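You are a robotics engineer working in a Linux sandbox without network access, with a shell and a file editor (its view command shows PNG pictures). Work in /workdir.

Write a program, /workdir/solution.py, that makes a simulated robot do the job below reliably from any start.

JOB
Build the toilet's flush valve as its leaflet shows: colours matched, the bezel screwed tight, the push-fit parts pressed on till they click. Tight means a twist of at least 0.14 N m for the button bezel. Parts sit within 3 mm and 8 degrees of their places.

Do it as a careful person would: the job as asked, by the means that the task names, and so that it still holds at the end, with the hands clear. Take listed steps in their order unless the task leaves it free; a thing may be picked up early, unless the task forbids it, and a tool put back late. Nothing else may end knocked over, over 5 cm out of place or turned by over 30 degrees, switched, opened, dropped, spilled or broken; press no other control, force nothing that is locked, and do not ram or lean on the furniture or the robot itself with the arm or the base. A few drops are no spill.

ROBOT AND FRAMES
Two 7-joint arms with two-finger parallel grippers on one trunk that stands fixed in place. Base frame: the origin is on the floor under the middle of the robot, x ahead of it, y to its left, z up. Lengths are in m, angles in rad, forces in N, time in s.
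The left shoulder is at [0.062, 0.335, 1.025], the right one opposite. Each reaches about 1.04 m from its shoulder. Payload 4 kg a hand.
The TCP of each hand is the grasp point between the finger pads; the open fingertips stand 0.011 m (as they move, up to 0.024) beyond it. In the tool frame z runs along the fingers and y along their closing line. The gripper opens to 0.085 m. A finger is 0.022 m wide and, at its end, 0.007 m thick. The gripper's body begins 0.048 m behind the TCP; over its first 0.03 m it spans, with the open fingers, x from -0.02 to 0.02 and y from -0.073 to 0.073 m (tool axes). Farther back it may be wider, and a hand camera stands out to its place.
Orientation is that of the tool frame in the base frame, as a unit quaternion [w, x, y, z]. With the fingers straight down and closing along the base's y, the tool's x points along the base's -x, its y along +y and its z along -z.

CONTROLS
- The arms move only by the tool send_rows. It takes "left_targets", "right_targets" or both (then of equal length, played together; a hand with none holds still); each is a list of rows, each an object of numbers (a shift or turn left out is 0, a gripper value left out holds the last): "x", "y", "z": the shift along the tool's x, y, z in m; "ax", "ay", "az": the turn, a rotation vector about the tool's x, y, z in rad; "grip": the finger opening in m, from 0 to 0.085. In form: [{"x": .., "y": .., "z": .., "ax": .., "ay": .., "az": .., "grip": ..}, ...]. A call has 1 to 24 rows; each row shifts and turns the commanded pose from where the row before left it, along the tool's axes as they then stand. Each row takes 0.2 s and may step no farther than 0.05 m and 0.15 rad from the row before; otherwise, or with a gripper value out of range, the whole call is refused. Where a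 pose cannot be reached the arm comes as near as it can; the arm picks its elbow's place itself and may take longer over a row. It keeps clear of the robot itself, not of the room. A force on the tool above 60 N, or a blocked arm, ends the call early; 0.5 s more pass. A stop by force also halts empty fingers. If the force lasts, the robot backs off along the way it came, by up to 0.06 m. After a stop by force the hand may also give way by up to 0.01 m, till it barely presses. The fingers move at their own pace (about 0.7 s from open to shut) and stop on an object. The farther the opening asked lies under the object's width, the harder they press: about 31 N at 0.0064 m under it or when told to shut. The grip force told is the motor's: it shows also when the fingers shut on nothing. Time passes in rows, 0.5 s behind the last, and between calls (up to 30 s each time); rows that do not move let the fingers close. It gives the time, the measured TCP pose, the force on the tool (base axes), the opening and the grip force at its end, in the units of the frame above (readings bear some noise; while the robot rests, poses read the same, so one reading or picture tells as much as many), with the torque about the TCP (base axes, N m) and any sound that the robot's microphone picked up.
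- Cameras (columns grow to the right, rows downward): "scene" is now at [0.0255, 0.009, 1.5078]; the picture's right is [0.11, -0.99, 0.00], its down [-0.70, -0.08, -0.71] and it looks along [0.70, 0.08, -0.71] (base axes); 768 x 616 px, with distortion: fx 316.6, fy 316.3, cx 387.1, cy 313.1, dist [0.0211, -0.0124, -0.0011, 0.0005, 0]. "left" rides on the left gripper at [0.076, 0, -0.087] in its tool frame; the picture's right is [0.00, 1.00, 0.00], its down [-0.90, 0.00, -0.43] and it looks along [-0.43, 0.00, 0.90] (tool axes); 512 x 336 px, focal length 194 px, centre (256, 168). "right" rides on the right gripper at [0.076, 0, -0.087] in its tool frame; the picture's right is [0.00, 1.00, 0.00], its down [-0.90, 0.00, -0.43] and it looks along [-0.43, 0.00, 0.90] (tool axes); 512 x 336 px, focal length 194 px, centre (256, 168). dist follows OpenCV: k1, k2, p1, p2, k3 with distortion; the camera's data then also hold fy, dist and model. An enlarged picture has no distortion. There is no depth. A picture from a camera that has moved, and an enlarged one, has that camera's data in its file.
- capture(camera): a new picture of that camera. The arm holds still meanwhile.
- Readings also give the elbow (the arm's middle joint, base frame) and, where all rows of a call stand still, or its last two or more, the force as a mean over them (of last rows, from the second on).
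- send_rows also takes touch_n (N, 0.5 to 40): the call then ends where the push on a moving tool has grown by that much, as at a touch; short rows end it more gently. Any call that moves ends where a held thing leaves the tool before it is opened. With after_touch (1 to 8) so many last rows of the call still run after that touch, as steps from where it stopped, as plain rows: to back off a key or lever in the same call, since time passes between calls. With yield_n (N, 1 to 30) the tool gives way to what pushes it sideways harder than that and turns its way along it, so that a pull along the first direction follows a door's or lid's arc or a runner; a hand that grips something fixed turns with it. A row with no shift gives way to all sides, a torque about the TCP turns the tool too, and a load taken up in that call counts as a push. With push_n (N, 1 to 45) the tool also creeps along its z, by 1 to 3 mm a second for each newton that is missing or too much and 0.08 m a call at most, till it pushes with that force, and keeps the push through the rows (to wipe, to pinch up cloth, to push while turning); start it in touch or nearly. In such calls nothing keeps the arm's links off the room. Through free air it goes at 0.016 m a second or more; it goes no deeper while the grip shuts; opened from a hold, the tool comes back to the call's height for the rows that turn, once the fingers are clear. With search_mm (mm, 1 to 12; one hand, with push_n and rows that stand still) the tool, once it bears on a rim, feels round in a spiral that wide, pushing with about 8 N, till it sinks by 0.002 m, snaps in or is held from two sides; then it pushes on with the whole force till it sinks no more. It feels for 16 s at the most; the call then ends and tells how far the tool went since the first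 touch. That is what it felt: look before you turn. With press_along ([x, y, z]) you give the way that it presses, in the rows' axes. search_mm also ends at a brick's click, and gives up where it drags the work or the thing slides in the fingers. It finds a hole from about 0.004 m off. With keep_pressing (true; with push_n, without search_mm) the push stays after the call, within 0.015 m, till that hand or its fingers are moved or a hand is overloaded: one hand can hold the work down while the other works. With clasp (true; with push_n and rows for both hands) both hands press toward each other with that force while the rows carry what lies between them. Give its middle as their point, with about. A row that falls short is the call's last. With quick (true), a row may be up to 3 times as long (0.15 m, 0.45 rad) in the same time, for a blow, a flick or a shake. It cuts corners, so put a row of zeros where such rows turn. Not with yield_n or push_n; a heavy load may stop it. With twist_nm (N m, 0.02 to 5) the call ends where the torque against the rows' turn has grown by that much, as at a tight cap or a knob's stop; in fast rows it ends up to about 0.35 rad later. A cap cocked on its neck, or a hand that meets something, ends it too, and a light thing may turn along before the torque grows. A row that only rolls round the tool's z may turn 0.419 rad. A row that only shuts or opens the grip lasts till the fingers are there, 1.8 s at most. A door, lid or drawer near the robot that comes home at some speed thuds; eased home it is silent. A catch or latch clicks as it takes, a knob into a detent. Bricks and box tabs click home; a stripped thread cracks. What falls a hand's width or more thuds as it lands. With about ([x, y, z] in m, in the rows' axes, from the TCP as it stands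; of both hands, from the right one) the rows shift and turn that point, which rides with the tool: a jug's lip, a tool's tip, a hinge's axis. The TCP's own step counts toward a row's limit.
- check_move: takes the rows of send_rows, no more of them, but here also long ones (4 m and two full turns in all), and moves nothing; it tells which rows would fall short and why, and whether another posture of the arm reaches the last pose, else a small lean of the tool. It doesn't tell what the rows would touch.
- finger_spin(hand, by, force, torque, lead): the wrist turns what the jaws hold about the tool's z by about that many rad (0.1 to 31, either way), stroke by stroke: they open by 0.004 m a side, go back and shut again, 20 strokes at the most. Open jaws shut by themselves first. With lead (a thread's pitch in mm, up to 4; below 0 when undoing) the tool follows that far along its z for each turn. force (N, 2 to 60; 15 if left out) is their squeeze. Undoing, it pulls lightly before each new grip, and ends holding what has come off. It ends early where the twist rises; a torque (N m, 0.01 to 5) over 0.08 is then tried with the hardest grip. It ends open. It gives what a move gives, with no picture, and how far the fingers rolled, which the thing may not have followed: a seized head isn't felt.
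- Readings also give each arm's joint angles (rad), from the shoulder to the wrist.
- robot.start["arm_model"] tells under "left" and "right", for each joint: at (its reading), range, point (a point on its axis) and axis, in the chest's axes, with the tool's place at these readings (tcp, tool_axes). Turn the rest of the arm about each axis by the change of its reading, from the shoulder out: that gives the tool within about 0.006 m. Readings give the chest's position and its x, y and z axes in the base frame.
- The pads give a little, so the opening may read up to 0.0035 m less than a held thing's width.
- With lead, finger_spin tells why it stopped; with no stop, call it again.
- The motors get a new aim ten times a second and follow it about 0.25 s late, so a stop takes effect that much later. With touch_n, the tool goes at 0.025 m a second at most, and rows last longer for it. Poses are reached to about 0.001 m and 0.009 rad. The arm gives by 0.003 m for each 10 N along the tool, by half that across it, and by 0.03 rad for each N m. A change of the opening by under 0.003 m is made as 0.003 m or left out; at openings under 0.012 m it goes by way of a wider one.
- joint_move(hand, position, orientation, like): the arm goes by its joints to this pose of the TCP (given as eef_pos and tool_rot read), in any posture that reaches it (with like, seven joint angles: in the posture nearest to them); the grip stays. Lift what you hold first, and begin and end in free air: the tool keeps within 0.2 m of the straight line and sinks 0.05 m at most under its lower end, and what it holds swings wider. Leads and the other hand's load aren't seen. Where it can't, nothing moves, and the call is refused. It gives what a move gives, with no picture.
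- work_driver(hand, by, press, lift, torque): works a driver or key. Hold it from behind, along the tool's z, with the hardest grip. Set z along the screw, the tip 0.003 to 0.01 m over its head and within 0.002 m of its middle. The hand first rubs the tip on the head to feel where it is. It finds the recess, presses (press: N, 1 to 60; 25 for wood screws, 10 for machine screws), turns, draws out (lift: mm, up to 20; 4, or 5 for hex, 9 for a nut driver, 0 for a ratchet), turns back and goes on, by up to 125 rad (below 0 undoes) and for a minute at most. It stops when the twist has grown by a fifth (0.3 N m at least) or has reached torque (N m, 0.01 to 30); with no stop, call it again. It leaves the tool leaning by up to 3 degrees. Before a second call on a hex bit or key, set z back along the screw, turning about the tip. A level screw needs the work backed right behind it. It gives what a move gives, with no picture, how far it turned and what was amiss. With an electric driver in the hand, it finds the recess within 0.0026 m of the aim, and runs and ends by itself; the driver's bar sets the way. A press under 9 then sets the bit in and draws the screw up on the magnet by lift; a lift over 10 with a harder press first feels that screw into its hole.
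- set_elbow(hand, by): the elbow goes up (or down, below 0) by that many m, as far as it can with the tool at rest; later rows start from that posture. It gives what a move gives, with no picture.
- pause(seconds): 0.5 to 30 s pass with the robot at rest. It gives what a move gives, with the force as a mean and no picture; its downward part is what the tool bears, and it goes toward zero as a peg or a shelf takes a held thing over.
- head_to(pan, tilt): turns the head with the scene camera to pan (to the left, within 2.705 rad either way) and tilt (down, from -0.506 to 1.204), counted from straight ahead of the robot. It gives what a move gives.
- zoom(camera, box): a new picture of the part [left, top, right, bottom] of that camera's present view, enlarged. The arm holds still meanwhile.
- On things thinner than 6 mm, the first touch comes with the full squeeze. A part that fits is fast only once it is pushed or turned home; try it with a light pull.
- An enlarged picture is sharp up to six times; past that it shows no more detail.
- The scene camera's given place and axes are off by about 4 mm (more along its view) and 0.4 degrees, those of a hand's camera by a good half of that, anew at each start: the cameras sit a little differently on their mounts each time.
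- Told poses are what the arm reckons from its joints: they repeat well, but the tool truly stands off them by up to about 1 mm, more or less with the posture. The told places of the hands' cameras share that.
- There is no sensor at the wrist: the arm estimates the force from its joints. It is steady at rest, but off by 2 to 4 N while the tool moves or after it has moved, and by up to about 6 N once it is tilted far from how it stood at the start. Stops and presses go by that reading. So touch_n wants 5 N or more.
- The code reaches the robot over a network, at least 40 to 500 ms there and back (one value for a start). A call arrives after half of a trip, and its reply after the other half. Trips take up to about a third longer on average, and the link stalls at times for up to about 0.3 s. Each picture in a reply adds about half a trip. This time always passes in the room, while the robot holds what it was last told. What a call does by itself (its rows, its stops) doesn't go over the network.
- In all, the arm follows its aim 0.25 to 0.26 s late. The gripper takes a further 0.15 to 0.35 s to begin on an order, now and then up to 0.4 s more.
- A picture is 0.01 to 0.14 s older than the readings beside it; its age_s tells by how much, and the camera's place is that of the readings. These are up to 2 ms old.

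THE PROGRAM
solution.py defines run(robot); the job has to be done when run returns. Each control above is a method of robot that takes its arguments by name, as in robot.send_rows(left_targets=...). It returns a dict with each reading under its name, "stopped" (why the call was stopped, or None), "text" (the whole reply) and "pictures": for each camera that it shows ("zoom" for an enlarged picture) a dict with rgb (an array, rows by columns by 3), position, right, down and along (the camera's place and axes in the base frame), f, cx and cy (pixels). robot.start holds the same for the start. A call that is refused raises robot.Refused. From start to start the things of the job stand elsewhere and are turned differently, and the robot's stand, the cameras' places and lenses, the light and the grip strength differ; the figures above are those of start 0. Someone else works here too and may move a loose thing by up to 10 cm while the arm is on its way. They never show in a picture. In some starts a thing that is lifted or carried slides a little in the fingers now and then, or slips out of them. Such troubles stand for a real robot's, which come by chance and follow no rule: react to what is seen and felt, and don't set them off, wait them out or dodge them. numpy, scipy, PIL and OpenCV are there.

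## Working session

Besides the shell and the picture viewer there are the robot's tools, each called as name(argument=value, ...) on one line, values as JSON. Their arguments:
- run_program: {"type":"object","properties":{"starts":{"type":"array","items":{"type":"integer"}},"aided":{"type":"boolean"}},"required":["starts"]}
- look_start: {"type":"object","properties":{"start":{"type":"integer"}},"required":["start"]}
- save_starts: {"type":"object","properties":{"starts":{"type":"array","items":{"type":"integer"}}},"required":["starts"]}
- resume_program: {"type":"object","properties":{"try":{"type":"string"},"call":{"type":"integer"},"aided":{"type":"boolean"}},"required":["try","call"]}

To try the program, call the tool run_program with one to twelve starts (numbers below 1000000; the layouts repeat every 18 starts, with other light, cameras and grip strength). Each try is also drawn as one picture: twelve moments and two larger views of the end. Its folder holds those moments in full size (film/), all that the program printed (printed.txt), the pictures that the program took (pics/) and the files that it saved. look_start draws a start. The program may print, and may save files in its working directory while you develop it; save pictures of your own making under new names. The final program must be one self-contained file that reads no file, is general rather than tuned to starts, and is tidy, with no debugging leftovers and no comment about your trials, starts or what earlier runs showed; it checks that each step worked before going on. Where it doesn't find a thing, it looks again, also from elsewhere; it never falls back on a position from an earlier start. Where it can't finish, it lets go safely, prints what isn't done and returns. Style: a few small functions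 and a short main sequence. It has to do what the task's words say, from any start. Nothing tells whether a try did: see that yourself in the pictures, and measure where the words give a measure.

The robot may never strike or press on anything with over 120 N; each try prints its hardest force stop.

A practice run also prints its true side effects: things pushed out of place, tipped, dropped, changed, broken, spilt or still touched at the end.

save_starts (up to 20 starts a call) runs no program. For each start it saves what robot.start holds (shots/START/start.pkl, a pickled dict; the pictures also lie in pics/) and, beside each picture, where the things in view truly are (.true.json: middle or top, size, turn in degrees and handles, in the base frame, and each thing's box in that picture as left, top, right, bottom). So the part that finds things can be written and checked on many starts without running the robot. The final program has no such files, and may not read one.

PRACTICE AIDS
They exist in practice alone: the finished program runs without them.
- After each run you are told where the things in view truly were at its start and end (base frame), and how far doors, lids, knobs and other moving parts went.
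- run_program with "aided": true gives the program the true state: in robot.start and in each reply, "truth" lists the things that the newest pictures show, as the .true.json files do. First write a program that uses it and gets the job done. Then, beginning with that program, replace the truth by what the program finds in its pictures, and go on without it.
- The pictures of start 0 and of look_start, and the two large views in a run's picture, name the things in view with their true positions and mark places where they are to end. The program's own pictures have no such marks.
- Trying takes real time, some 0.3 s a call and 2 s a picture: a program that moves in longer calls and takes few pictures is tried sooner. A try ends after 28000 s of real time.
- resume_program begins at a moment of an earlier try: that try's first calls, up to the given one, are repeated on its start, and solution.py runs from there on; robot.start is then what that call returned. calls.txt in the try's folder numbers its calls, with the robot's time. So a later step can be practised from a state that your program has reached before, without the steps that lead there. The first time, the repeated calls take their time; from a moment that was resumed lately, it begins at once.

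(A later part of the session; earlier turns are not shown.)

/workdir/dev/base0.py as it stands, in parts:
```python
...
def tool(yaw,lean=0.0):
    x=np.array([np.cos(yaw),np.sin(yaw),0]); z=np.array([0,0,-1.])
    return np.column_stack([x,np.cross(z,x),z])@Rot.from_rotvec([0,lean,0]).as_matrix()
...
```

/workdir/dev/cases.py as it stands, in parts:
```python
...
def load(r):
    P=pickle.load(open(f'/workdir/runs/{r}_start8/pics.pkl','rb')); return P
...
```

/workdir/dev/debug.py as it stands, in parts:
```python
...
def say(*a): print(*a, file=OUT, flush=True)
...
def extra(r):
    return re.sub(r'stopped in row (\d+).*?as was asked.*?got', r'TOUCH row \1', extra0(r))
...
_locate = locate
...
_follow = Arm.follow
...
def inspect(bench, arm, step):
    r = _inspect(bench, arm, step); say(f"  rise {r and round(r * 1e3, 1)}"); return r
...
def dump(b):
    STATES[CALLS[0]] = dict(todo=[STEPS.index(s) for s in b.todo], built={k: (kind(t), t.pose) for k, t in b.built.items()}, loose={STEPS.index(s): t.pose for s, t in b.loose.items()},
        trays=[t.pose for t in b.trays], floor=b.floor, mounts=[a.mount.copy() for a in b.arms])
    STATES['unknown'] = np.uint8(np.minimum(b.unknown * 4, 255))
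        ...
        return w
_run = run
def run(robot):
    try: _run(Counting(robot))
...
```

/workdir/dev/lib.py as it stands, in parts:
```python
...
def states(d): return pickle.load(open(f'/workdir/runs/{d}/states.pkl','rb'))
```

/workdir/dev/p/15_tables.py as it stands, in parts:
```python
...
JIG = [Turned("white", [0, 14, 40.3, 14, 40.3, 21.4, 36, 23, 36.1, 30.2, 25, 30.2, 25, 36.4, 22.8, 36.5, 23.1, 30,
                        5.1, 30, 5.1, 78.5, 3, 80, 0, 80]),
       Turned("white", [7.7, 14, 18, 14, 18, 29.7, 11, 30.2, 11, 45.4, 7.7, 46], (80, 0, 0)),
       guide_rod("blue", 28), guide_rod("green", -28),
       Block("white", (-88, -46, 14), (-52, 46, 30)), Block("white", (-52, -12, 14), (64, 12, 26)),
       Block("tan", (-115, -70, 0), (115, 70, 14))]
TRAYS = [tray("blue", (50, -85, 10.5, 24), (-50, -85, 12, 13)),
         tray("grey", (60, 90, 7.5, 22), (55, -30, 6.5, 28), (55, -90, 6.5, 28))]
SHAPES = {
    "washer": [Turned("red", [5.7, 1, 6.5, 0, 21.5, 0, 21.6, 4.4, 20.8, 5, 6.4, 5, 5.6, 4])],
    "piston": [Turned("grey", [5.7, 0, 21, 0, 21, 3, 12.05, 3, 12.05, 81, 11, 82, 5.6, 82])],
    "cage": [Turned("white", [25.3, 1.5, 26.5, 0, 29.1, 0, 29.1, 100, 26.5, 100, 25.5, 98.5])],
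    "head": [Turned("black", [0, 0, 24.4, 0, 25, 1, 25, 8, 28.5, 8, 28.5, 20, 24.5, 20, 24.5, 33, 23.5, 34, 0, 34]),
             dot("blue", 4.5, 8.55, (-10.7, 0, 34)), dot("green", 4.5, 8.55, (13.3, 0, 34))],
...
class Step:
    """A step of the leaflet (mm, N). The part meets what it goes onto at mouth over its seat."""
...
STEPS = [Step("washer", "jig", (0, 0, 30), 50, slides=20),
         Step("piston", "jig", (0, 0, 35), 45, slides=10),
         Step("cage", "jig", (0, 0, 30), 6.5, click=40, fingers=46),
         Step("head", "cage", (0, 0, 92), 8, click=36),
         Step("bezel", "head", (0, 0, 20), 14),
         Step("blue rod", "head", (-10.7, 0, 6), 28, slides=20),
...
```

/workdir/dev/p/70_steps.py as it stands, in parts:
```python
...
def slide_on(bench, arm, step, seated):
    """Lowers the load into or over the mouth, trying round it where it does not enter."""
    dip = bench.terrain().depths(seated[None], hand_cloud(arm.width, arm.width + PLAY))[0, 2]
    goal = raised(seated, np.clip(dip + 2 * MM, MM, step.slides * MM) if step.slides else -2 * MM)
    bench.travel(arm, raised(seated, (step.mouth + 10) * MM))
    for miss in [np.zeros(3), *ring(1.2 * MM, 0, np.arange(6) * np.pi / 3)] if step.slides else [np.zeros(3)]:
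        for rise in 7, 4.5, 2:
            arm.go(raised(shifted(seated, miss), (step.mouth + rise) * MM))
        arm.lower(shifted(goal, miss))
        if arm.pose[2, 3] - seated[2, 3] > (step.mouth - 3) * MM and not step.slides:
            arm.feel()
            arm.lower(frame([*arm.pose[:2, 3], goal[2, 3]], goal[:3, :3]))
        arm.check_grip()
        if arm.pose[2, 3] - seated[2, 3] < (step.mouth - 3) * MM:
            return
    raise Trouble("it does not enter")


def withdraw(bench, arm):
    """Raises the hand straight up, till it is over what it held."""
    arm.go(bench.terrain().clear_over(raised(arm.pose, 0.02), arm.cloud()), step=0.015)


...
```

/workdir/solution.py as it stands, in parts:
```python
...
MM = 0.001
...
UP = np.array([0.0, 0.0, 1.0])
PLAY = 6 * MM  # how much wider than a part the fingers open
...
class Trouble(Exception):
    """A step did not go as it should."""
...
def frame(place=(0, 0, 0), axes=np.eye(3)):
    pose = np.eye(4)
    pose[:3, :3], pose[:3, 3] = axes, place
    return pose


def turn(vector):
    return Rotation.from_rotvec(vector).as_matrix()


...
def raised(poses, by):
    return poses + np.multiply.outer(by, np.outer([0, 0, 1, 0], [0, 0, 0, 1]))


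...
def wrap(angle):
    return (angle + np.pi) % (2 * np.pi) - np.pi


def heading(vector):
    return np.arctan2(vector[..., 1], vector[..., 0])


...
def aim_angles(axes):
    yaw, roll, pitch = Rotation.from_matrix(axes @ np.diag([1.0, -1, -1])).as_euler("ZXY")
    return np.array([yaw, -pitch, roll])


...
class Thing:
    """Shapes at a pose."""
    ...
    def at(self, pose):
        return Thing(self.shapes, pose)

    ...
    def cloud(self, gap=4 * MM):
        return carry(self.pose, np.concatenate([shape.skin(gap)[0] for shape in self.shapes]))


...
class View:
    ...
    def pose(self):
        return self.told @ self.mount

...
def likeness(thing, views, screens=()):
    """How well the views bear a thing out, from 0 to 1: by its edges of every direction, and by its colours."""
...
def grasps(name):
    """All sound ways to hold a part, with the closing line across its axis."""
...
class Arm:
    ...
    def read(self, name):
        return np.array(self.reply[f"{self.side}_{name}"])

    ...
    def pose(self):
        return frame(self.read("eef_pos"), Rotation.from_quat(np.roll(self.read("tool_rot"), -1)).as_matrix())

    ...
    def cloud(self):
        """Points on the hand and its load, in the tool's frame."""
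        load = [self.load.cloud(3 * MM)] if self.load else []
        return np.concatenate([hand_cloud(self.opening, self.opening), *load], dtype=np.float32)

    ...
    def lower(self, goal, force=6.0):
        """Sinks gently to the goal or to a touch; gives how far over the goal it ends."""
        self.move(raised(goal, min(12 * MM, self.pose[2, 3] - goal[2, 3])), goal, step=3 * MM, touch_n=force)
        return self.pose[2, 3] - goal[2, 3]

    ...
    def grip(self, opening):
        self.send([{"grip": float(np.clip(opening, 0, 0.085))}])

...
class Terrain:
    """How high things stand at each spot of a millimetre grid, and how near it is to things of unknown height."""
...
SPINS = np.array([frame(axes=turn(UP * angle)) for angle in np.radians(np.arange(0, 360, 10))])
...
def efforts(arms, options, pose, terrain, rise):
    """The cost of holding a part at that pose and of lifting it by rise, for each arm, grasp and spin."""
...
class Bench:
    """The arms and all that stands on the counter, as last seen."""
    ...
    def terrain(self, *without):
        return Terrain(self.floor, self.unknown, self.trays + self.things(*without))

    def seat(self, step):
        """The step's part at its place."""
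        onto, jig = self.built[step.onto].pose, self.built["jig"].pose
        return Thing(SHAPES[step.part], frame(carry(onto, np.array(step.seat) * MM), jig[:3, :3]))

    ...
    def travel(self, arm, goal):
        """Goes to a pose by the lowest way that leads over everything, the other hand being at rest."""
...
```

```bash
cd /workdir; cat runs/026_start8/log.txt | cut -c1-330; ls runs/026_start8; head -30 runs/026_start8/calls.txt | cut -c1-200
```

```text
== washer call 100 cpu 66
  plan 0.5 left aim[-0.52 -0.15  0.  ] flaw 0.0 w0.042 
    pic28 look_over washer like 0.72 moved [-0.4  0.3 -0. ] err[-0.1  0.1 -0.3] tilt 0.0/0
  plan 0.5 left aim[-0.52 -0.15 -0.  ] flaw 0.0 w0.042 
    pic29 look_over washer like 0.69 moved [-0.3  0.1 -0. ] err[-0.4  0.2 -0.3] tilt 0.0/0
    [110] t196 lower<take {'touch_n': 6.0} z31.1 w48.4 f[ 0.3  0.1 -0.4] tq0.11 
    [111] t197 grip<close_on  z31.3 w42.0 f[ 0.3  0.  -0.4] tq0.09 
    pic30 see_load washer like 0.47 moved [-0.6  0.7  1. ] err[ 0.1  0.6 -0.4] tilt 1.4/1
    pic30 see_jig jig like 0.62 moved [-0.4 -0.1 -0. ] err[ 0.7  0.5 -0.2] tilt 0.0/0 yaw -86.9/-87.0
    pic31 see_load washer like 0.60 moved [ 0.1  0.1 -0.4] err[ 0.9  0.3 -0.5] tilt 1.3/1
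    pic31 line_up jig like 0.64 moved [0.2 0.  0. ] err[ 0.8  0.5 -0.2] tilt 0.0/0 yaw -86.9/-87.0
  slide_on seated z47.7 aim[-2.04 -0.15  0.  ] mouth 50
    [123] t216 lower<slide_on {'touch_n': 6.0} z64.7 w42.0 f[0.1 1.7 0.6] tq0.05 
  in: off [ 0.1 -0.3 16.9]
    pic32 see_jig jig like 0.60 moved [0.  0.3 0. ] err[ 0.9  0.8 -0.2] tilt 0.0/0 yaw -87.0/-87.0
    pic33 inspect washer like 0.71 moved [ 0.2 -0.3 -0.1] err[ 1.   0.4 -0.3] tilt 0.0/0
    pic33 inspect washer like 0.54 moved [ -0.   -0.2 -23.5] err[0.9 0.6 1.3] tilt 7.2/0
  rise -0.1
== piston call 130 cpu 72
  plan 0.1 left aim[-0.87  0.3   0.  ] flaw 0.0 w0.0234 
    pic34 look_over piston like 0.77 moved [-0.1  0.1 -0. ] err[ 0.6  0.2 -0.7] tilt 0.0/0
  plan 0.1 left aim[-0.87  0.3   0.  ] flaw 0.0 w0.0234 
    pic35 look_over piston like 0.70 moved [-0.1  0.2  0. ] err[ 0.5  0.4 -0.7] tilt 0.0/0
    [140] t242 lower<take {'touch_n': 6.0} z71.7 w28.8 f[1.4 0.5 0.7] tq0.05 
    [141] t243 grip<close_on  z72.0 w22.4 f[2.1 0.7 0.9] tq0.02 
    pic36 see_load piston like 0.65 moved [ 0.   0.1 -0.5] err[-0.2  0.2 -1.6] tilt 0.3/0
    pic36 see_jig jig like 0.67 moved [ 0.  -0.7 -0. ] err[ 0.9  0.  -0.2] tilt 0.0/0 yaw -87.0/-87.0
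    pic37 see_load piston like 0.40 moved [-0.1  0.4  1.4] err[ 1.4 -0.8  3.9] tilt 1.5/2
    pic37 line_up jig like 0.67 moved [-0.2  0.3 -0. ] err[ 0.7  0.3 -0.2] tilt 0.0/0 yaw -87.0/-87.0
  slide_on seated z102.1 aim[-0.82  0.26 -0.  ] mouth 45
    [153] t262 lower<slide_on {'touch_n': 6.0} z107.2 w22.0 f[ 2.5 -2.   0.7] tq0.03 
  in: off [ 0.8 -0.2  5. ]
    pic38 see_jig jig like 0.71 moved [ 0.1 -0.2  0. ] err[ 0.8  0.2 -0.2] tilt 0.0/0 yaw -86.9/-87.0
    pic39 inspect piston like 0.64 moved [-0.1 -0.   0.2] err[ 0.7  0.1 -0.5] tilt 0.0/0
    pic39 inspect piston like 0.64 moved [  0.1   0.1 -21.3] err[0.8 0.4 0.5] tilt 0.4/0
  rise 0.2
== cage call 160 cpu 79
  plan 0.0 left aim[ 0.87  0.15 -0.  ] flaw 0.0 w0.057 
    pic40 look_over cage like 0.69 moved [-0.1 -0.   0. ] err[ 0.3 -0.  -0.7] tilt 0.0/0
  plan 0.0 left aim[ 0.87  0.15 -0.  ] flaw 0.0 w0.057 
    pic41 look_over cage like 0.56 moved [-0.2 -0.2  0. ] err[ 0.1 -0.2 -0.7] tilt 0.0/0
    [170] t292 lower<take {'touch_n': 6.0} z77.6 w63.6 f[-0.2  0.9  2. ] tq0.00 
    [171] t294 grip<close_on  z78.0 w56.8 f[0.  1.4 1.2] tq0.03 
    pic42 see_load cage like 0.48 moved [-0.2  0.2  0.8] err[0.4 0.7 0.4] tilt 0.3/0
    pic42 see_jig jig like 0.53 moved [ 0.  0. -0.] err[ 0.8  0.2 -0.2] tilt 0.0/0 yaw -87.2/-87.0
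    pic43 see_load cage like 0.43 moved [ 0.4 -0.  -0.4] err[ 0.1  0.6 -0.3] tilt 0.2/0
    pic43 line_up jig like 0.56 moved [0.1 0.1 0. ] err[ 0.8  0.2 -0.2] tilt 0.0/0 yaw -87.2/-87.0
  slide_on seated z103.5 aim[0.75 0.15 0.01] mouth 6.5
    [183] t312 lower<slide_on {'touch_n': 6.0} z105.5 w56.8 f[0.  2.1 1.7] tq-0.03 TOUCH row 5
  in: off [ 0.6 -0.   1.9]
    [184] t314 press<put {'touch_n': 14} z105.5 w56.8 f[-1.   1.8  2.1] tq0.01 TOUCH row 7
    pic44 see_jig jig like 0.70 moved [0.2 0.1 0. ] err[ 1.1  0.3 -0.2] tilt 0.0/0 yaw -86.9/-87.0
    pic45 inspect cage like 0.50 moved [ 0.3 -0.7  1.5] err[ 0.3 -0.4 -0.2] tilt 0.0/0
    pic45 inspect cage like 0.52 moved [-0.   0.1 -0.7] err[0.1 0.4 0.9] tilt 0.8/0
  rise 1.5
    [195] t332 lower<press_on_top {'touch_n': 6.0} z155.3 w46.3 f[1.4 2.3 2.9] tq-0.11 TOUCH row 8
    [196] t336 press<press_on_top {'touch_n': 28.0} z150.8 w54.7 f[1.4 0.9 2.6] tq-0.03 heard: snap | TOUCH row 17
    pic46 see_jig jig like 0.64 moved [-0.3 -0.2 -0. ] err[ 0.8  0.1 -0.2] tilt 0.0/0 yaw -86.9/-87.0
    pic47 inspect cage like 0.50 moved [0.2 0.3 0.5] err[ 0.9  0.4 -0.1] tilt 0.0/0
    pic47 inspect cage like 0.38 moved [-0.2  0.  -1.4] err[0.6 0.1 1.1] tilt 0.1/0
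  rise 0.5
== head call 202 cpu 89
  plan 2.4 left aim[0.79 0.3  0.  ] flaw 1.8 w0.057 
    pic48 look_over head like 0.68 moved [-0.1 -0.4  0. ] err[ 0.5 -0.1 -0.7] tilt 0.0/0 yaw -85.1/-85.0
  plan 2.4 left aim[0.78 0.3  0.  ] flaw 1.8 w0.057 
    pic49 look_over head like 0.64 moved [-0.  0.  0.] err[ 0.5 -0.  -0.7] tilt 0.0/0 yaw -85.0/-85.0
    [212] t363 lower<take {'touch_n': 6.0} z37.6 w62.9 f[ 0.7 -0.5  1. ] tq0.05 
    [213] t364 grip<close_on  z37.6 w57.5 f[ 0.9 -0.1  1.2] tq0.10 
    pic50 see_load head like 0.59 moved [ 0.3  0.3 -0.7] err[ 0.6  0.5 -1.2] tilt 2.1/0 yaw -87.1/-87.0
    pic50 see_jig jig like 0.52 moved [-0. -0. -0.] err[ 0.7  0.1 -0.2] tilt 0.0/0 yaw -87.1/-87.0
    pic51 see_load head like 0.56 moved [-0.   0.   0.4] err[ 0.6 -0.3 -0.4] tilt 0.0/2 yaw -87.4/-87.0
    pic51 line_up cage like 0.67 moved [ 0.1 -0.  -0. ] err[ 1.   0.3 -0.1] tilt 0.0/0
  slide_on seated z156.5 aim[ 0.77  0.27 -0.01] mouth 8
    [225] t382 lower<slide_on {'touch_n': 6.0} z157.8 w57.5 f[-0.4  0.1  5.4] tq-0.09 
  in: off [0.1 0.  1.3]
    [226] t384 press<put {'touch_n': 14} z157.5 w57.5 f[-2.1  1.   2.3] tq-0.19 TOUCH row 7
    pic52 see_jig jig like 0.68 moved [0.3 0.2 0. ] err[ 1.   0.3 -0.2] tilt 0.0/0 yaw -86.9/-87.0
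    pic53 inspect head like 0.58 moved [ 0.2 -0.4  1. ] err[ 0.5  0.1 -0.1] tilt 0.0/0 yaw -86.8/-87.0
    pic53 inspect head like 0.67 moved [-0.3 -0.  -2.4] err[-0.1  0.5  0.5] tilt 1.3/0 yaw -86.2/-87.0
  rise 1.0
    [237] t400 lower<press_on_top {'touch_n': 6.0} z183.7 w0.0 f[-0.9  1.   2.1] tq0.14 TOUCH row 7
    [238] t403 press<press_on_top {'touch_n': 25.2} z182.6 w0.0 f[1.4 0.9 4. ] tq0.04 heard: snap | TOUCH row 13
    pic54 see_jig jig like 0.58 moved [-0.2 -0.2 -0. ] err[ 0.8  0.1 -0.2] tilt 0.0/0 yaw -86.9/-87.0
    pic55 inspect head like 0.74 moved [-0.3 -0.  -0.1] err[ 0.8  0.2 -0.2] tilt 0.0/0 yaw -86.8/-87.0
    pic55 inspect head like 0.75 moved [-0.1 -0.3 -3.5] err[ 1.1 -0.1  0.3] tilt 0.8/0 yaw -86.7/-87.0
  rise -0.1
== bezel call 244 cpu 97
  plan 2.0 left aim[-1.75  0.15  0.  ] flaw 0.7 w0.057 
    pic56 look_over bezel like 0.73 moved [0.5 1.2 0. ] err[ 0.8  1.  -0.7] tilt 0.0/0
  plan 2.0 left aim[-1.75  0.15  0.  ] flaw 0.7 w0.057 
    pic57 look_over bezel like 0.65 moved [-0.1  0.1  0. ] err[ 0.7  1.2 -0.7] tilt 0.0/0
    [254] t428 lower<take {'touch_n': 6.0} z29.7 w63.1 f[ 0.5 -0.1  0.8] tq0.14 
    [255] t431 grip<close_on  z30.1 w58.0 f[0.1 1.  1.2] tq0.02 
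    pic58 see_load bezel like 0.44 moved [ 0.1 -0.3 -0.7] err[ 0.   1.2 -1.1] tilt 0.6/0
    pic58 see_jig jig like 0.55 moved [-0.1  0.1 -0. ] err[ 0.7  0.2 -0.2] tilt 0.0/0 yaw -87.0/-87.0
    pic59 see_load bezel like 0.48 moved [ 0.1 -0.1 -1. ] err[-0.6  1.  -2.5] tilt 1.5/0
    pic59 line_up head like 0.80 moved [ 0.1 -0.2 -0. ] err[ 0.8  0.2 -0.2] tilt 0.0/0 yaw -86.7/-87.0
  slide_on seated z170.2 aim[-0.82  0.17  0.01] mouth 14
    [267] t450 lower<slide_on {'touch_n': 6.0} z173.9 w57.3 f[ 1.3 -0.7  2. ] tq0.02 heard: pop | TOUCH row 7
  in: off [0.  0.1 3.7]
    [268] t451 grip<let_go  z173.9 w63.6 f[ 0.9 -0.8  2. ] tq0.00 heard: snap
    pic60 see_jig jig like 0.64 moved [ 0.6 -0.  -0. ] err[ 0.3  0.2 -0.2] tilt 0.0/0 yaw -86.9/-87.0
    pic61 inspect bezel like 0.54 moved [0.8 1.  3.3] err[ 1.3  1.1 -2.9] tilt 0.0/0
    pic61 inspect bezel like 0.75 moved [ 0.3 -0.2 -0.7] err[ 0.7 -0.   0.1] tilt 0.2/0
  rise 6.3
    [277] t465 lower<screw {'touch_n': 6.0} z167.9 w63.6 f[-0.9  0.   2. ] tq-0.02 
    [278] t466 grip<close_on  z168.2 w57.5 f[0.  0.2 2.4] tq0.00 
    [279] t470 screw<do {'twist_nm': 0.3} z167.8 w57.5 f[-1.9  0.4  4.6] tq-0.03 
    [282] t477 grip<close_on  z165.7 w57.5 f[-0.4 -0.1  1.3] tq-0.08 
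    [283] t481 screw<do {'twist_nm': 0.3} z165.4 w57.5 f[-2.1 -1.5  0.1] tq0.01 
    [286] t488 grip<close_on  z167.9 w58.0 f[-1.6 -1.4  1.8] tq0.10 
    [287] t492 screw<do {'twist_nm': 0.3} z167.6 w58.0 f[-2.2  1.4  5.2] tq0.11 
    [290] t498 grip<close_on  z166.2 w56.8 f[ 0.2 -0.3  1.5] tq-0.01 
    [291] t502 screw<do {'twist_nm': 0.3} z165.5 w56.8 f[-1.1 -2.4  0.6] tq0.10 
    [294] t510 grip<close_on  z168.2 w58.0 f[ 0.7 -0.3  2. ] tq0.01 
    [295] t514 screw<do {'twist_nm': 0.3} z167.7 w58.0 f[-0.5 -0.1  3.5] tq-0.01 
    [298] t521 grip<close_on  z168.0 w57.3 f[0.8 0.6 1.7] tq-0.02 
    [299] t526 screw<do {'twist_nm': 0.3} z167.5 w57.3 f[-0.5 -2.   3.4] tq0.03 
    [302] t532 grip<close_on  z168.2 w57.5 f[1.7 0.2 1.8] tq0.05 
    [303] t536 screw<do {'twist_nm': 0.3} z167.7 w57.5 f[-3.2  1.7  3.2] tq0.03 
    [306] t542 grip<close_on  z165.9 w57.5 f[ 1.5 -2.4  1.8] tq-0.03 
    [307] t547 screw<do {'twist_nm': 0.3} z165.3 w57.5 f[-1.1 -3.7  1.7] tq0.03 
    [310] t554 grip<close_on  z167.4 w57.5 f[-0.1 -0.1  1.3] tq-0.09 
    [311] t559 screw<do {'twist_nm': 0.3} z166.9 w57.5 f[-3.9 -0.1  2. ] tq-0.08 
    [314] t567 grip<close_on  z167.7 w57.5 f[-0.3  0.1  1.6] tq-0.03 
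    [315] t571 screw<do {'twist_nm': 0.3} z167.5 w57.5 f[-2.2 -3.4  3.3] tq0.06 
    [318] t578 grip<close_on  z167.9 w58.0 f[ 1.6 -5.6  1. ] tq-0.16 
    [319] t581 screw<do {'twist_nm': 0.3} z167.9 w58.0 f[ 1.2 -1.6  0.9] tq-0.05 stopped in row 7 (left hand): the torque grew by the amount asked; the commanded pose is now the measured one
    pic62 see_jig jig like 0.74 moved [-2.   0.7  0. ] err[ 0.2  0.9 -0.2] tilt 0.0/0 yaw -88.0/-88.0
    pic63 inspect bezel like 0.69 moved [ 0.1 -0.7  1.5] err[ 0.4  0.1 -0.7] tilt 0.0/0
    pic63 inspect bezel like 0.60 moved [ 0.5 -0.1 -4.3] err[0.7 0.7 0.5] tilt 0.4/0
  rise 1.5
== blue rod call 326 cpu 106
  plan 0.6 right aim[-0.7  0.6 -0. ] flaw 0.0 w0.012 
    pic64 look_over blue rod like 0.75 moved [ 0.4 -0.2 -0. ] err[ 1.5  0.2 -0.7] tilt 0.0/0
  plan 0.6 right aim[-0.7  0.6 -0. ] flaw 0.0 w0.012 
    pic65 look_over blue rod like 0.84 moved [-0.3 -0.1 -0. ] err[ 1.3  0.1 -0.7] tilt 0.0/0
    [337] t612 lower<take {'touch_n': 6.0} z52.8 w18.1 f[ 0.5 -1.8  0.3] tq0.05 
    [338] t614 grip<close_on  z52.7 w12.0 f[ 0.2 -1.7  0.2] tq0.07 
    [340] t620 cross<travel  z231.2 w3.2 f[-0.4 -0.7 -0.9] tq-0.14 stopped in row 19 (right hand): the held thing left the tool; the commanded pose is now the measured one
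Traceback (most recent call last):
  File "solution.py", line 1454, in run
    try: _run(Counting(robot))
         ~~~~^^^^^^^^^^^^^^^^^
  File "solution.py", line 1365, in run
    do(bench, bench.todo[0])
    ~~^^^^^^^^^^^^^^^^^^^^^^
  File "solution.py", line 1436, in do
    TAG[0] = step.name; B[0] = bench; say(f"== {step.name} call {CALLS[0]} cpu {time.process_time():.0f}"); dump(bench); _do(bench, step)
                                                                                                                         ~~~^^^^^^^^^^^^^
  File "solution.py", line 1349, in do
    put(bench, arm, step)
    ~~~^^^^^^^^^^^^^^^^^^
  File "solution.py", line 1279, in put
    slide_on(bench, arm, step, line_up(bench, arm, step))
                               ~~~~~~~^^^^^^^^^^^^^^^^^^
  File "solution.py", line 1186, in line_up
    bench.travel(arm, viewpoint(bench, arm, beside(tool), jig, jig.middle))
    ~~~~~~~~~~~~^^^^^^^^^^^^^^^^^^^^^^^^^^^^^^^^^^^^^^^^^^^^^^^^^^^^^^^^^^^
  File "solution.py", line 1125, in travel
    self.cross(arm, goal)
    ~~~~~~~~~~^^^^^^^^^^^
  File "solution.py", line 1140, in cross
    arm.go(*min(routes, key=first)[1])
    ~~~~~~^^^^^^^^^^^^^^^^^^^^^^^^^^^^
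  File "solution.py", line 827, in go
    raise Trouble(f"the {self.side} arm did not get there: {self.reply['stopped'] or 'out of reach'}")
<run_path>.Trouble: the right arm did not get there: stopped in row 19 (right hand): the held thing left the tool; the commanded pose is now the measured one
calls.txt
film
film.png
log.txt
pics
pics.pkl
printed.txt
solution.py
states.pkl
1 1.1 s pause
2 1.1 s capture
3 2.2 s pause
4 2.3 s capture
5 3.1 s send_rows
6 3.9 s send_rows
7 9.2 s send_rows
8 10.5 s send_rows
9 15.8 s send_rows
10 17.0 s send_rows
11 17.8 s send_rows
12 20.7 s send_rows
13 21.7 s pause
14 21.8 s zoom
15 23.9 s send_rows
16 25.0 s pause
17 25.1 s zoom
18 26.6 s send_rows
19 27.7 s pause
20 27.7 s zoom
21 30.5 s send_rows
22 31.5 s pause
23 31.6 s zoom
24 33.7 s send_rows
25 34.8 s pause
26 34.9 s zoom
27 36.4 s send_rows
28 37.4 s pause
29 37.5 s zoom
30 40.2 s send_rows
```

```bash
cd /workdir; grep -n "bezel call" runs/026_*/log.txt; sed -n '/== bezel/,/== blue/p' runs/026_start14/log.txt | cut -c1-200 | head -40; grep -l -i "crack" runs/*/printed.txt runs/*/log.txt 2>/dev/null; sed -n '244p' runs/026_start8/calls.txt; ls dev
```

```text
runs/026_start14/log.txt:87:== bezel call 250 cpu 100
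runs/026_start8/log.txt:87:== bezel call 244 cpu 97
== bezel call 250 cpu 100
  plan 2.6 left aim[ 0.7  0.6 -0. ] flaw 0.3 w0.057 
    pic56 look_over bezel like 0.75 moved [ 1.1 -0.6  0. ] err[ 1.1 -1.8 -0.4] tilt 0.0/0
  plan 2.6 left aim[ 0.7  0.6 -0. ] flaw 0.3 w0.057 
    pic57 look_over bezel like 0.72 moved [-0.2  0.1  0. ] err[ 0.9 -1.7 -0.4] tilt 0.0/0
    [261] t470 lower<take {'touch_n': 6.0} z29.7 w62.9 f[-0.2 -1.3  1.2] tq0.21 
    [262] t472 grip<close_on  z30.3 w56.7 f[-0.1 -1.9  1.4] tq0.17 
    pic58 see_load bezel like 0.62 moved [ 0.2 -0.2  0.6] err[-0.7 -1.2  0.3] tilt 0.4/0
    pic58 see_jig jig like 0.65 moved [-0.7 -1.2  0. ] err[-0.7 -2.4  0.1] tilt 0.0/0 yaw 126.7/127.0
    pic59 see_load bezel like 0.63 moved [ 0.3 -0.1 -0.1] err[ 0.1 -1.4  0.6] tilt 1.5/0
    pic59 line_up head like 0.66 moved [0.2 0.2 0. ] err[-0.5 -2.   0.3] tilt 0.0/0 yaw 126.5/126.0
  slide_on seated z168.4 aim[-0.23  0.63  0.  ] mouth 14
    [274] t490 lower<slide_on {'touch_n': 6.0} z174.9 w56.7 f[-2.3 -1.2  0.3] tq0.50 heard: pop | TOUCH row 6
  in: off [-0.1 -0.5  6.5]
    [275] t492 grip<let_go  z174.9 w62.9 f[-2.2 -1.5 -0.3] tq0.50 heard: snap
    pic60 see_jig jig like 0.46 moved [0.7 0.3 0. ] err[ 0.1 -2.1  0.1] tilt 0.0/0 yaw 126.7/127.0
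    pic61 inspect bezel like 0.42 moved [ 1.2 -0.4  3.2] err[ 2.4 -1.2 -2.5] tilt 0.0/0
    pic61 inspect bezel like 0.66 moved [-0.1 -0.5 -1.1] err[ 1.1 -1.3  0.3] tilt 0.7/0
  rise 5.9
    [285] t514 lower<screw {'touch_n': 6.0} z167.9 w63.2 f[-0.1  0.7  4.4] tq-0.07 
    [286] t516 grip<close_on  z168.6 w57.7 f[-3.9 -1.   3.9] tq-0.11 
    [287] t520 screw<do {'twist_nm': 0.3} z168.1 w57.7 f[-5.2  2.6  5. ] tq-0.19 
    [290] t527 grip<close_on  z166.2 w57.7 f[-5.1  2.6  3.5] tq-0.05 
    [291] t531 screw<do {'twist_nm': 0.3} z165.9 w57.7 f[-5.2  5.7  0.6] tq-0.24 
    SHORT ['screw', 'do'] right [ 2.4 -3.9 -0.9] 0.0 [-0.016  0.778 -0.496  1.038 -0.002  1.108  0.918] 
    [294] t538 grip<close_on  z168.1 w57.3 f[-2.8  0.2  0.5] tq-0.14 
    [295] t542 screw<do {'twist_nm': 0.3} z167.3 w57.3 f[0.9 5.7 5.6] tq-0.07 
    SHORT ['screw', 'do'] right [ 1.  -6.  -2.1] 0.0 [-0.033  0.773 -0.504  1.065 -0.016  1.084  0.92 ] 
    [298] t549 grip<close_on  z166.5 w57.7 f[3.3 1.3 3.4] tq-0.16 
    [299] t554 screw<do {'twist_nm': 0.3} z166.1 w57.7 f[-4.   4.1  4.6] tq-0.02 
    SHORT ['screw', 'do'] right [ 4.  -5.8 -1.4] 0.0 [-0.024  0.78  -0.497  1.042 -0.01   1.101  0.92 ] 
    [302] t562 grip<close_on  z167.5 w57.3 f[-0.8  2.   2.2] tq-0.02 
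    [303] t566 screw<do {'twist_nm': 0.3} z166.6 w57.3 f[-2.9  5.7  2.2] tq-0.02 
    SHORT ['screw', 'do'] right [ 2.1 -5.2 -1.5] 0.0 [-0.017  0.777 -0.489  1.042 -0.014  1.108  0.923] 
    [306] t574 grip<close_on  z167.5 w58.0 f[ 4.1 -0.7  1.5] tq-0.03 
    [307] t577 screw<do {'twist_nm': 0.3} z167.0 w58.0 f[-1.4  3.4  5.4] tq-0.13 
    SHORT ['screw', 'do'] right [ 2.  -4.6 -1.7] 0.0 [-0.024  0.773 -0.492  1.058 -0.021  1.089  0.927] 
    [310] t585 grip<close_on  z167.6 w57.7 f[ 6.2 -1.5  4. ] tq-0.08 
    [311] t589 screw<do {'twist_nm': 0.3} z167.1 w57.7 f[0.3 3.5 5.6] tq-0.08 
    SHORT ['screw', 'do'] right [ 1.2 -5.6 -3.1] 0.0 [-0.033  0.775 -0.501  1.065 -0.024  1.084  0.934] 
244 409.6 s zoom
base0.py
base1.py
cases.py
collect.py
collect2.py
collect3.py
collect4.py
debug.py
exp1.py
lib.py
m8.pkl
meas.py
mont.py
p
showp.py
```

```bash
cd /workdir; cat > dev/mk.py <<'EOF'
# usage: mk.py [run:call ...] [extra.py ...]  -> dev build, with states for resuming
import sys,glob,pickle,base64,zlib
src=''.join(open(f).read() for f in sorted(glob.glob('/workdir/dev/p/*.py')))+open('/workdir/dev/debug.py').read()
R={}
for a in sys.argv[1:]:
    if ':' in a:
        d,c=a.split(':'); c=int(c); S=pickle.load(open(f'/workdir/runs/{d}/states.pkl','rb'))
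        t=float([l for l in open(f'/workdir/runs/{d}/calls.txt') if l.split()[0]==str(c)][0].split()[1])
        import numpy as np
        def plain(x):
            if isinstance(x,dict): return {k:plain(v) for k,v in x.items()}
            if isinstance(x,(list,tuple)): return [plain(v) for v in x]
            return x.tolist() if isinstance(x,(np.ndarray,np.generic)) else x
        R[t]=(c,plain(S[c]),S['unknown'].tobytes())
src+=f"\nimport base64,zlib\nRESUME.update(pickle.loads(zlib.decompress(base64.b64decode({base64.b64encode(zlib.compress(pickle.dumps(R),9))!r}))))\n"
for a in sys.argv[1:]:
    if a.endswith('.py'): src+='\n'+open(a).read()
open('/workdir/solution.py','w').write(src); compile(src,'s','exec'); print(len(src),list(R))
EOF
python - <<'EOF'
s=open('/workdir/dev/debug.py').read()
s=s.replace("_run = run\n","""RESUME = {}
_acq = Bench.get_acquainted
def acq(b):
    t = b.arms[0].robot.start['time_s']
    if t < 1: return _acq(b)
    c, s, u = RESUME[min(RESUME, key=lambda k: abs(k - t))]; CALLS[0] += c; A = np.array
    b.todo = [STEPS[i] for i in s['todo']]; b.floor = s['floor']
    b.built = {k: Thing(JIG if n == 'jig' else SHAPES[n], A(p)) for k, (n, p) in s['built'].items()}
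    b.loose = {STEPS[i]: Thing(SHAPES[STEPS[i].part], A(p)) for i, p in s['loose'].items()}
    b.trays = [Thing(t, A(p)) for t, p in zip(TRAYS, s['trays'])]
    b.unknown = np.frombuffer(u, np.uint8).reshape(Terrain.SHAPE).astype(np.float32) / 4
    for a, m in zip(b.arms, s['mounts']): a.mount[:] = m
Bench.get_acquainted = acq
_run = run
""")
open('/workdir/dev/debug.py','w').write(s)
s=open('/workdir/dev/p/15_tables.py').read()
s=s.replace('Step("bezel", "head", (0, 0, 20), 14),','Step("bezel", "head", (0, 0, 20), 14, slides=8),')
open('/workdir/dev/p/15_tables.py','w').write(s)
s=open('/workdir/dev/p/70_steps.py').read()
s=s.replace("np.clip(dip + 2 * MM, MM, step.slides * MM) if step.slides","np.clip(dip + 2 * MM, (8 if step.part == 'bezel' else 1) * MM, step.slides * MM) if step.slides")
open('/workdir/dev/p/70_steps.py','w').write(s)
EOF
cat > /tmp/x1.py <<'EOF'
def screw(bench):
    dump(bench)
    bezel, head = bench.built["bezel"], bench.built["head"]
    tight = frame([*bezel.pose[:2, 3], bench.seat(bench.todo[0]).pose[2, 3]])
    costs = efforts(bench.arms, grasps("bezel"), tight, bench.terrain(bezel), 0.04)
    costs = np.max([np.roll(costs, shift, -1) for shift in range(10)], 0) + np.array([[3*abs(aim_angles(g.tool[:3,:3])[1])] for g in grasps("bezel")])
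    arm, grasp, spin = np.unravel_index(costs.argmin(), costs.shape)
    arm, grasp = bench.arms[arm], grasps("bezel")[grasp]
    start = tight @ SPINS[spin] @ grasp.tool
    say('screw', arm.side, aim_angles(start[:3,:3]).round(2), costs.min())
    bench.travel(arm, raised(start, 0.035))
    arm.grip(grasp.width + PLAY)
    arm.lower(raised(start, 3*MM))
    def arc(angle, step):
        n = int(abs(angle) / step) + 1
        return np.array([frame(axes=turn(-UP * a)) @ grasp.tool for a in np.linspace(0, angle, n + 1)])
    def look(tag):
        view = arm.look(np.concatenate([bench.built['bezel'].cloud()]), 6*MM)
        h = bench.built['head'] = _locate(bench.built['head'], [view], [3,3,0,0,0,12], [bench.built['bezel']])
        b = bench.built['bezel']; b = bench.built['bezel'] = _locate(b.at(frame([*h.pose[:2,3], b.pose[2,3]])), [view], [0.5,0.5,2,0,0,0], [h])
        T = {t['name']: t for t in view.truth}
        say(f"  {tag} pic{view.index} head yaw {np.degrees(heading(h.pose[:3,0])):.1f} like {likeness(h,[view],[b]):.2f} true {[T.get(n,{}).get('yaw') for n in ('valve head','valve cage','flush valve outlet','button bezel')]} rise {(b.pose[2,3]-tight[2,3])*1e3:.1f} tz {[T.get(n,{}).get('centre',[0,0,0])[2] for n in ('button bezel','valve head')]} xy {(h.pose[:2,3]-tight[:2,3]).round(4)*1e3} tq {arm.read('wrist_torque').round(2)} f {arm.read('ft_force').round(1)} perr {((arm.pose-start)[:3,3]*1e3).round(1) if tag=='open' else ''}")
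        return heading(h.pose[:3,0])
    total = 0; y0 = look('open'); moved = 0
    q = lambda poses: (_follow(arm, poses), say('   !!', extra(arm.reply)) if 'heard' in arm.reply['text'] or arm.reply['stopped'] else 0)
    while total < 1400 and moved < 4:
        arm.grip(grasp.width - 8*MM); done = 0
        q(np.array([grasp.tool, raised(grasp.tool, -3*MM)]))
        fine = total >= 900
        for k in range(15 if fine else 1):
            a = 6 if fine else 90
            q(arc(np.radians(a), 0.05)); total += a; done += a
            y = look(f'{total}')
            moved += abs(wrap(y - y0)) > 0.06 and fine
            if not fine: y0 = y
            if moved >= 4: break
        arm.grip(grasp.width + PLAY)
        q(np.array([grasp.tool, raised(grasp.tool, 3*MM)]))
        q(arc(-np.radians(done), 0.07)); look('open')
    withdraw(bench, arm)
    inspect(bench, arm, bench.todo[0])
    raise Trouble('end')
EOF
python dev/mk.py 026_start8:244 026_start14:250 /tmp/x1.py
```

```text
147129 [409.6, 447.6]
```

resume_program(try="026_start8", call=244, aided=true)

```text
start 8: the program ran to its end; ended at 931 s after 434 calls; force stops 0; side effects: none; picture: runs/027_start8/film.png
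truly, at the start (base frame, m): flush valve outlet middle [0.631, 0.126, 0.876], turned -87.0 degrees; seal washer middle [0.581, 0.323, 0.843], turned -85.0 degrees; lift piston middle [0.697, 0.389, 0.873], turned -138.0 degrees; blue float middle [0.653, -0.08, 0.85], turned 37.0 degrees; blue push rod middle [0.707, -0.317, 0.852], turned -58.0 degrees; green float middle [0.623, -0.163, 0.847], turned -92.0 degrees; green push rod middle [0.616, -0.343, 0.852], turned -83.0 degrees; valve cage middle [0.668, 0.501, 0.882], turned -85.0 degrees; valve head middle [0.566, 0.492, 0.849], turned -85.0 degrees; button bezel middle [0.595, 0.41, 0.841], turned 94.0 degrees; overflow tube middle [0.682, 0.331, 0.879], turned -85.0 degrees; overflow funnel middle [0.616, -0.221, 0.85], turned -14.0 degrees; float stop middle [0.671, -0.149, 0.838], turned -27.0 degrees; float stop middle [0.582, -0.149, 0.838], turned 51.0 degrees; large flush button middle [0.545, -0.277, 0.842], turned 21.0 degrees; small flush button middle [0.675, -0.313, 0.842], turned 75.0 degrees
truly, at the end (base frame, m): flush valve outlet middle [0.63, 0.129, 0.876], turned -87.0 degrees; seal washer middle [0.63, 0.129, 0.86], turned -175.0 degrees; lift piston middle [0.631, 0.13, 0.904], turned -138.0 degrees; blue float middle [0.653, -0.08, 0.85], turned 37.0 degrees; blue push rod middle [0.707, -0.317, 0.852], turned -58.0 degrees; green float middle [0.623, -0.163, 0.847], turned -92.0 degrees; green push rod middle [0.616, -0.343, 0.852], turned -83.0 degrees; valve cage middle [0.63, 0.129, 0.908], turned -99.0 degrees; valve head middle [0.63, 0.129, 0.967], turned -107.0 degrees; button bezel middle [0.63, 0.129, 0.979], turned 133.0 degrees; overflow tube middle [0.682, 0.331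, 0.879], turned -85.0 degrees; overflow funnel middle [0.616, -0.221, 0.85], turned -14.0 degrees; float stop middle [0.671, -0.149, 0.838], turned -27.0 degrees; float stop middle [0.582, -0.149, 0.838], turned 51.0 degrees; large flush button middle [0.545, -0.277, 0.842], turned 21.0 degrees; small flush button middle [0.675, -0.313, 0.842], turned 75.0 degrees
                                                                    ~~~^^^^^^^^^^^^^
  File "solution.py", line 1356, in do
    rise = inspect(bench, screw(bench), step)
                          ~~~~~^^^^^^^
  File "solution.py", line 1515, in screw
    raise Trouble('end')
<run_path>.Trouble: end

cpu 22 pics 114 last bezel
```

resume_program(try="026_start14", call=250, aided=true)

```text
start 14: the program ran to its end; ended at 1039 s after 467 calls; force stops 0; side effects: none; picture: runs/028_start14/film.png
truly, at the start (base frame, m): flush valve outlet middle [0.679, -0.079, 0.876], turned 127.0 degrees; seal washer middle [0.599, 0.167, 0.843], turned -96.0 degrees; lift piston middle [0.709, 0.241, 0.873], turned -96.0 degrees; blue float middle [0.716, -0.376, 0.854], turned -18.0 degrees; blue push rod middle [0.75, -0.483, 0.852], turned -33.0 degrees; green float middle [0.653, -0.321, 0.847], turned -10.0 degrees; green push rod middle [0.746, -0.423, 0.852], turned 156.0 degrees; valve cage middle [0.718, 0.326, 0.882], turned -96.0 degrees; valve head middle [0.616, 0.336, 0.849], turned -96.0 degrees; button bezel middle [0.608, 0.251, 0.841], turned -96.0 degrees; overflow tube middle [0.677, 0.146, 0.879], turned -39.0 degrees; overflow funnel middle [0.724, -0.298, 0.85], turned -90.0 degrees; float stop middle [0.71, -0.245, 0.834], turned 37.0 degrees; float stop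 middle [0.601, -0.246, 0.834], turned 157.0 degrees; large flush button middle [0.607, -0.473, 0.842], turned 165.0 degrees; small flush button middle [0.676, -0.505, 0.842], turned 167.0 degrees
truly, at the end (base frame, m): flush valve outlet middle [0.664, -0.07, 0.876], turned 125.0 degrees; seal washer middle [0.664, -0.07, 0.86], turned -115.0 degrees; lift piston middle [0.665, -0.07, 0.904], turned -167.0 degrees; blue float middle [0.716, -0.376, 0.854], turned -18.0 degrees; blue push rod middle [0.75, -0.483, 0.852], turned -33.0 degrees; green float middle [0.653, -0.321, 0.847], turned -10.0 degrees; green push rod middle [0.746, -0.423, 0.852], turned 156.0 degrees; valve cage middle [0.664, -0.07, 0.908], turned -141.0 degrees; valve head middle [0.664, -0.069, 0.967], turned 125.0 degrees; button bezel middle [0.664, -0.069, 0.981], turned -128.0 degrees; overflow tube middle [0.677, 0.146, 0.879], turned -39.0 degrees; overflow funnel middle [0.724, -0.298, 0.85], turned -90.0 degrees; float stop middle [0.71, -0.245, 0.834], turned 37.0 degrees; float stop middle [0.601, -0.246, 0.834], turned 157.0 degrees; large flush button middle [0.607, -0.473, 0.842], turned 165.0 degrees; small flush button middle [0.676, -0.505, 0.842], turned 167.0 degrees
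"); return r
  File "solution.py", line 1210, in inspect
    bench.see_jig(arm.look(bench.fittings()))
    ~~~~~~~~~~~~~^^^^^^^^^^^^^^^^^^^^^^^^^^^^
  File "solution.py", line 1039, in see_jig
    raise Trouble("the jig is not where it was seen")
<run_path>.Trouble: the jig is not where it was seen

cpu 21 pics 124 last bezel
```

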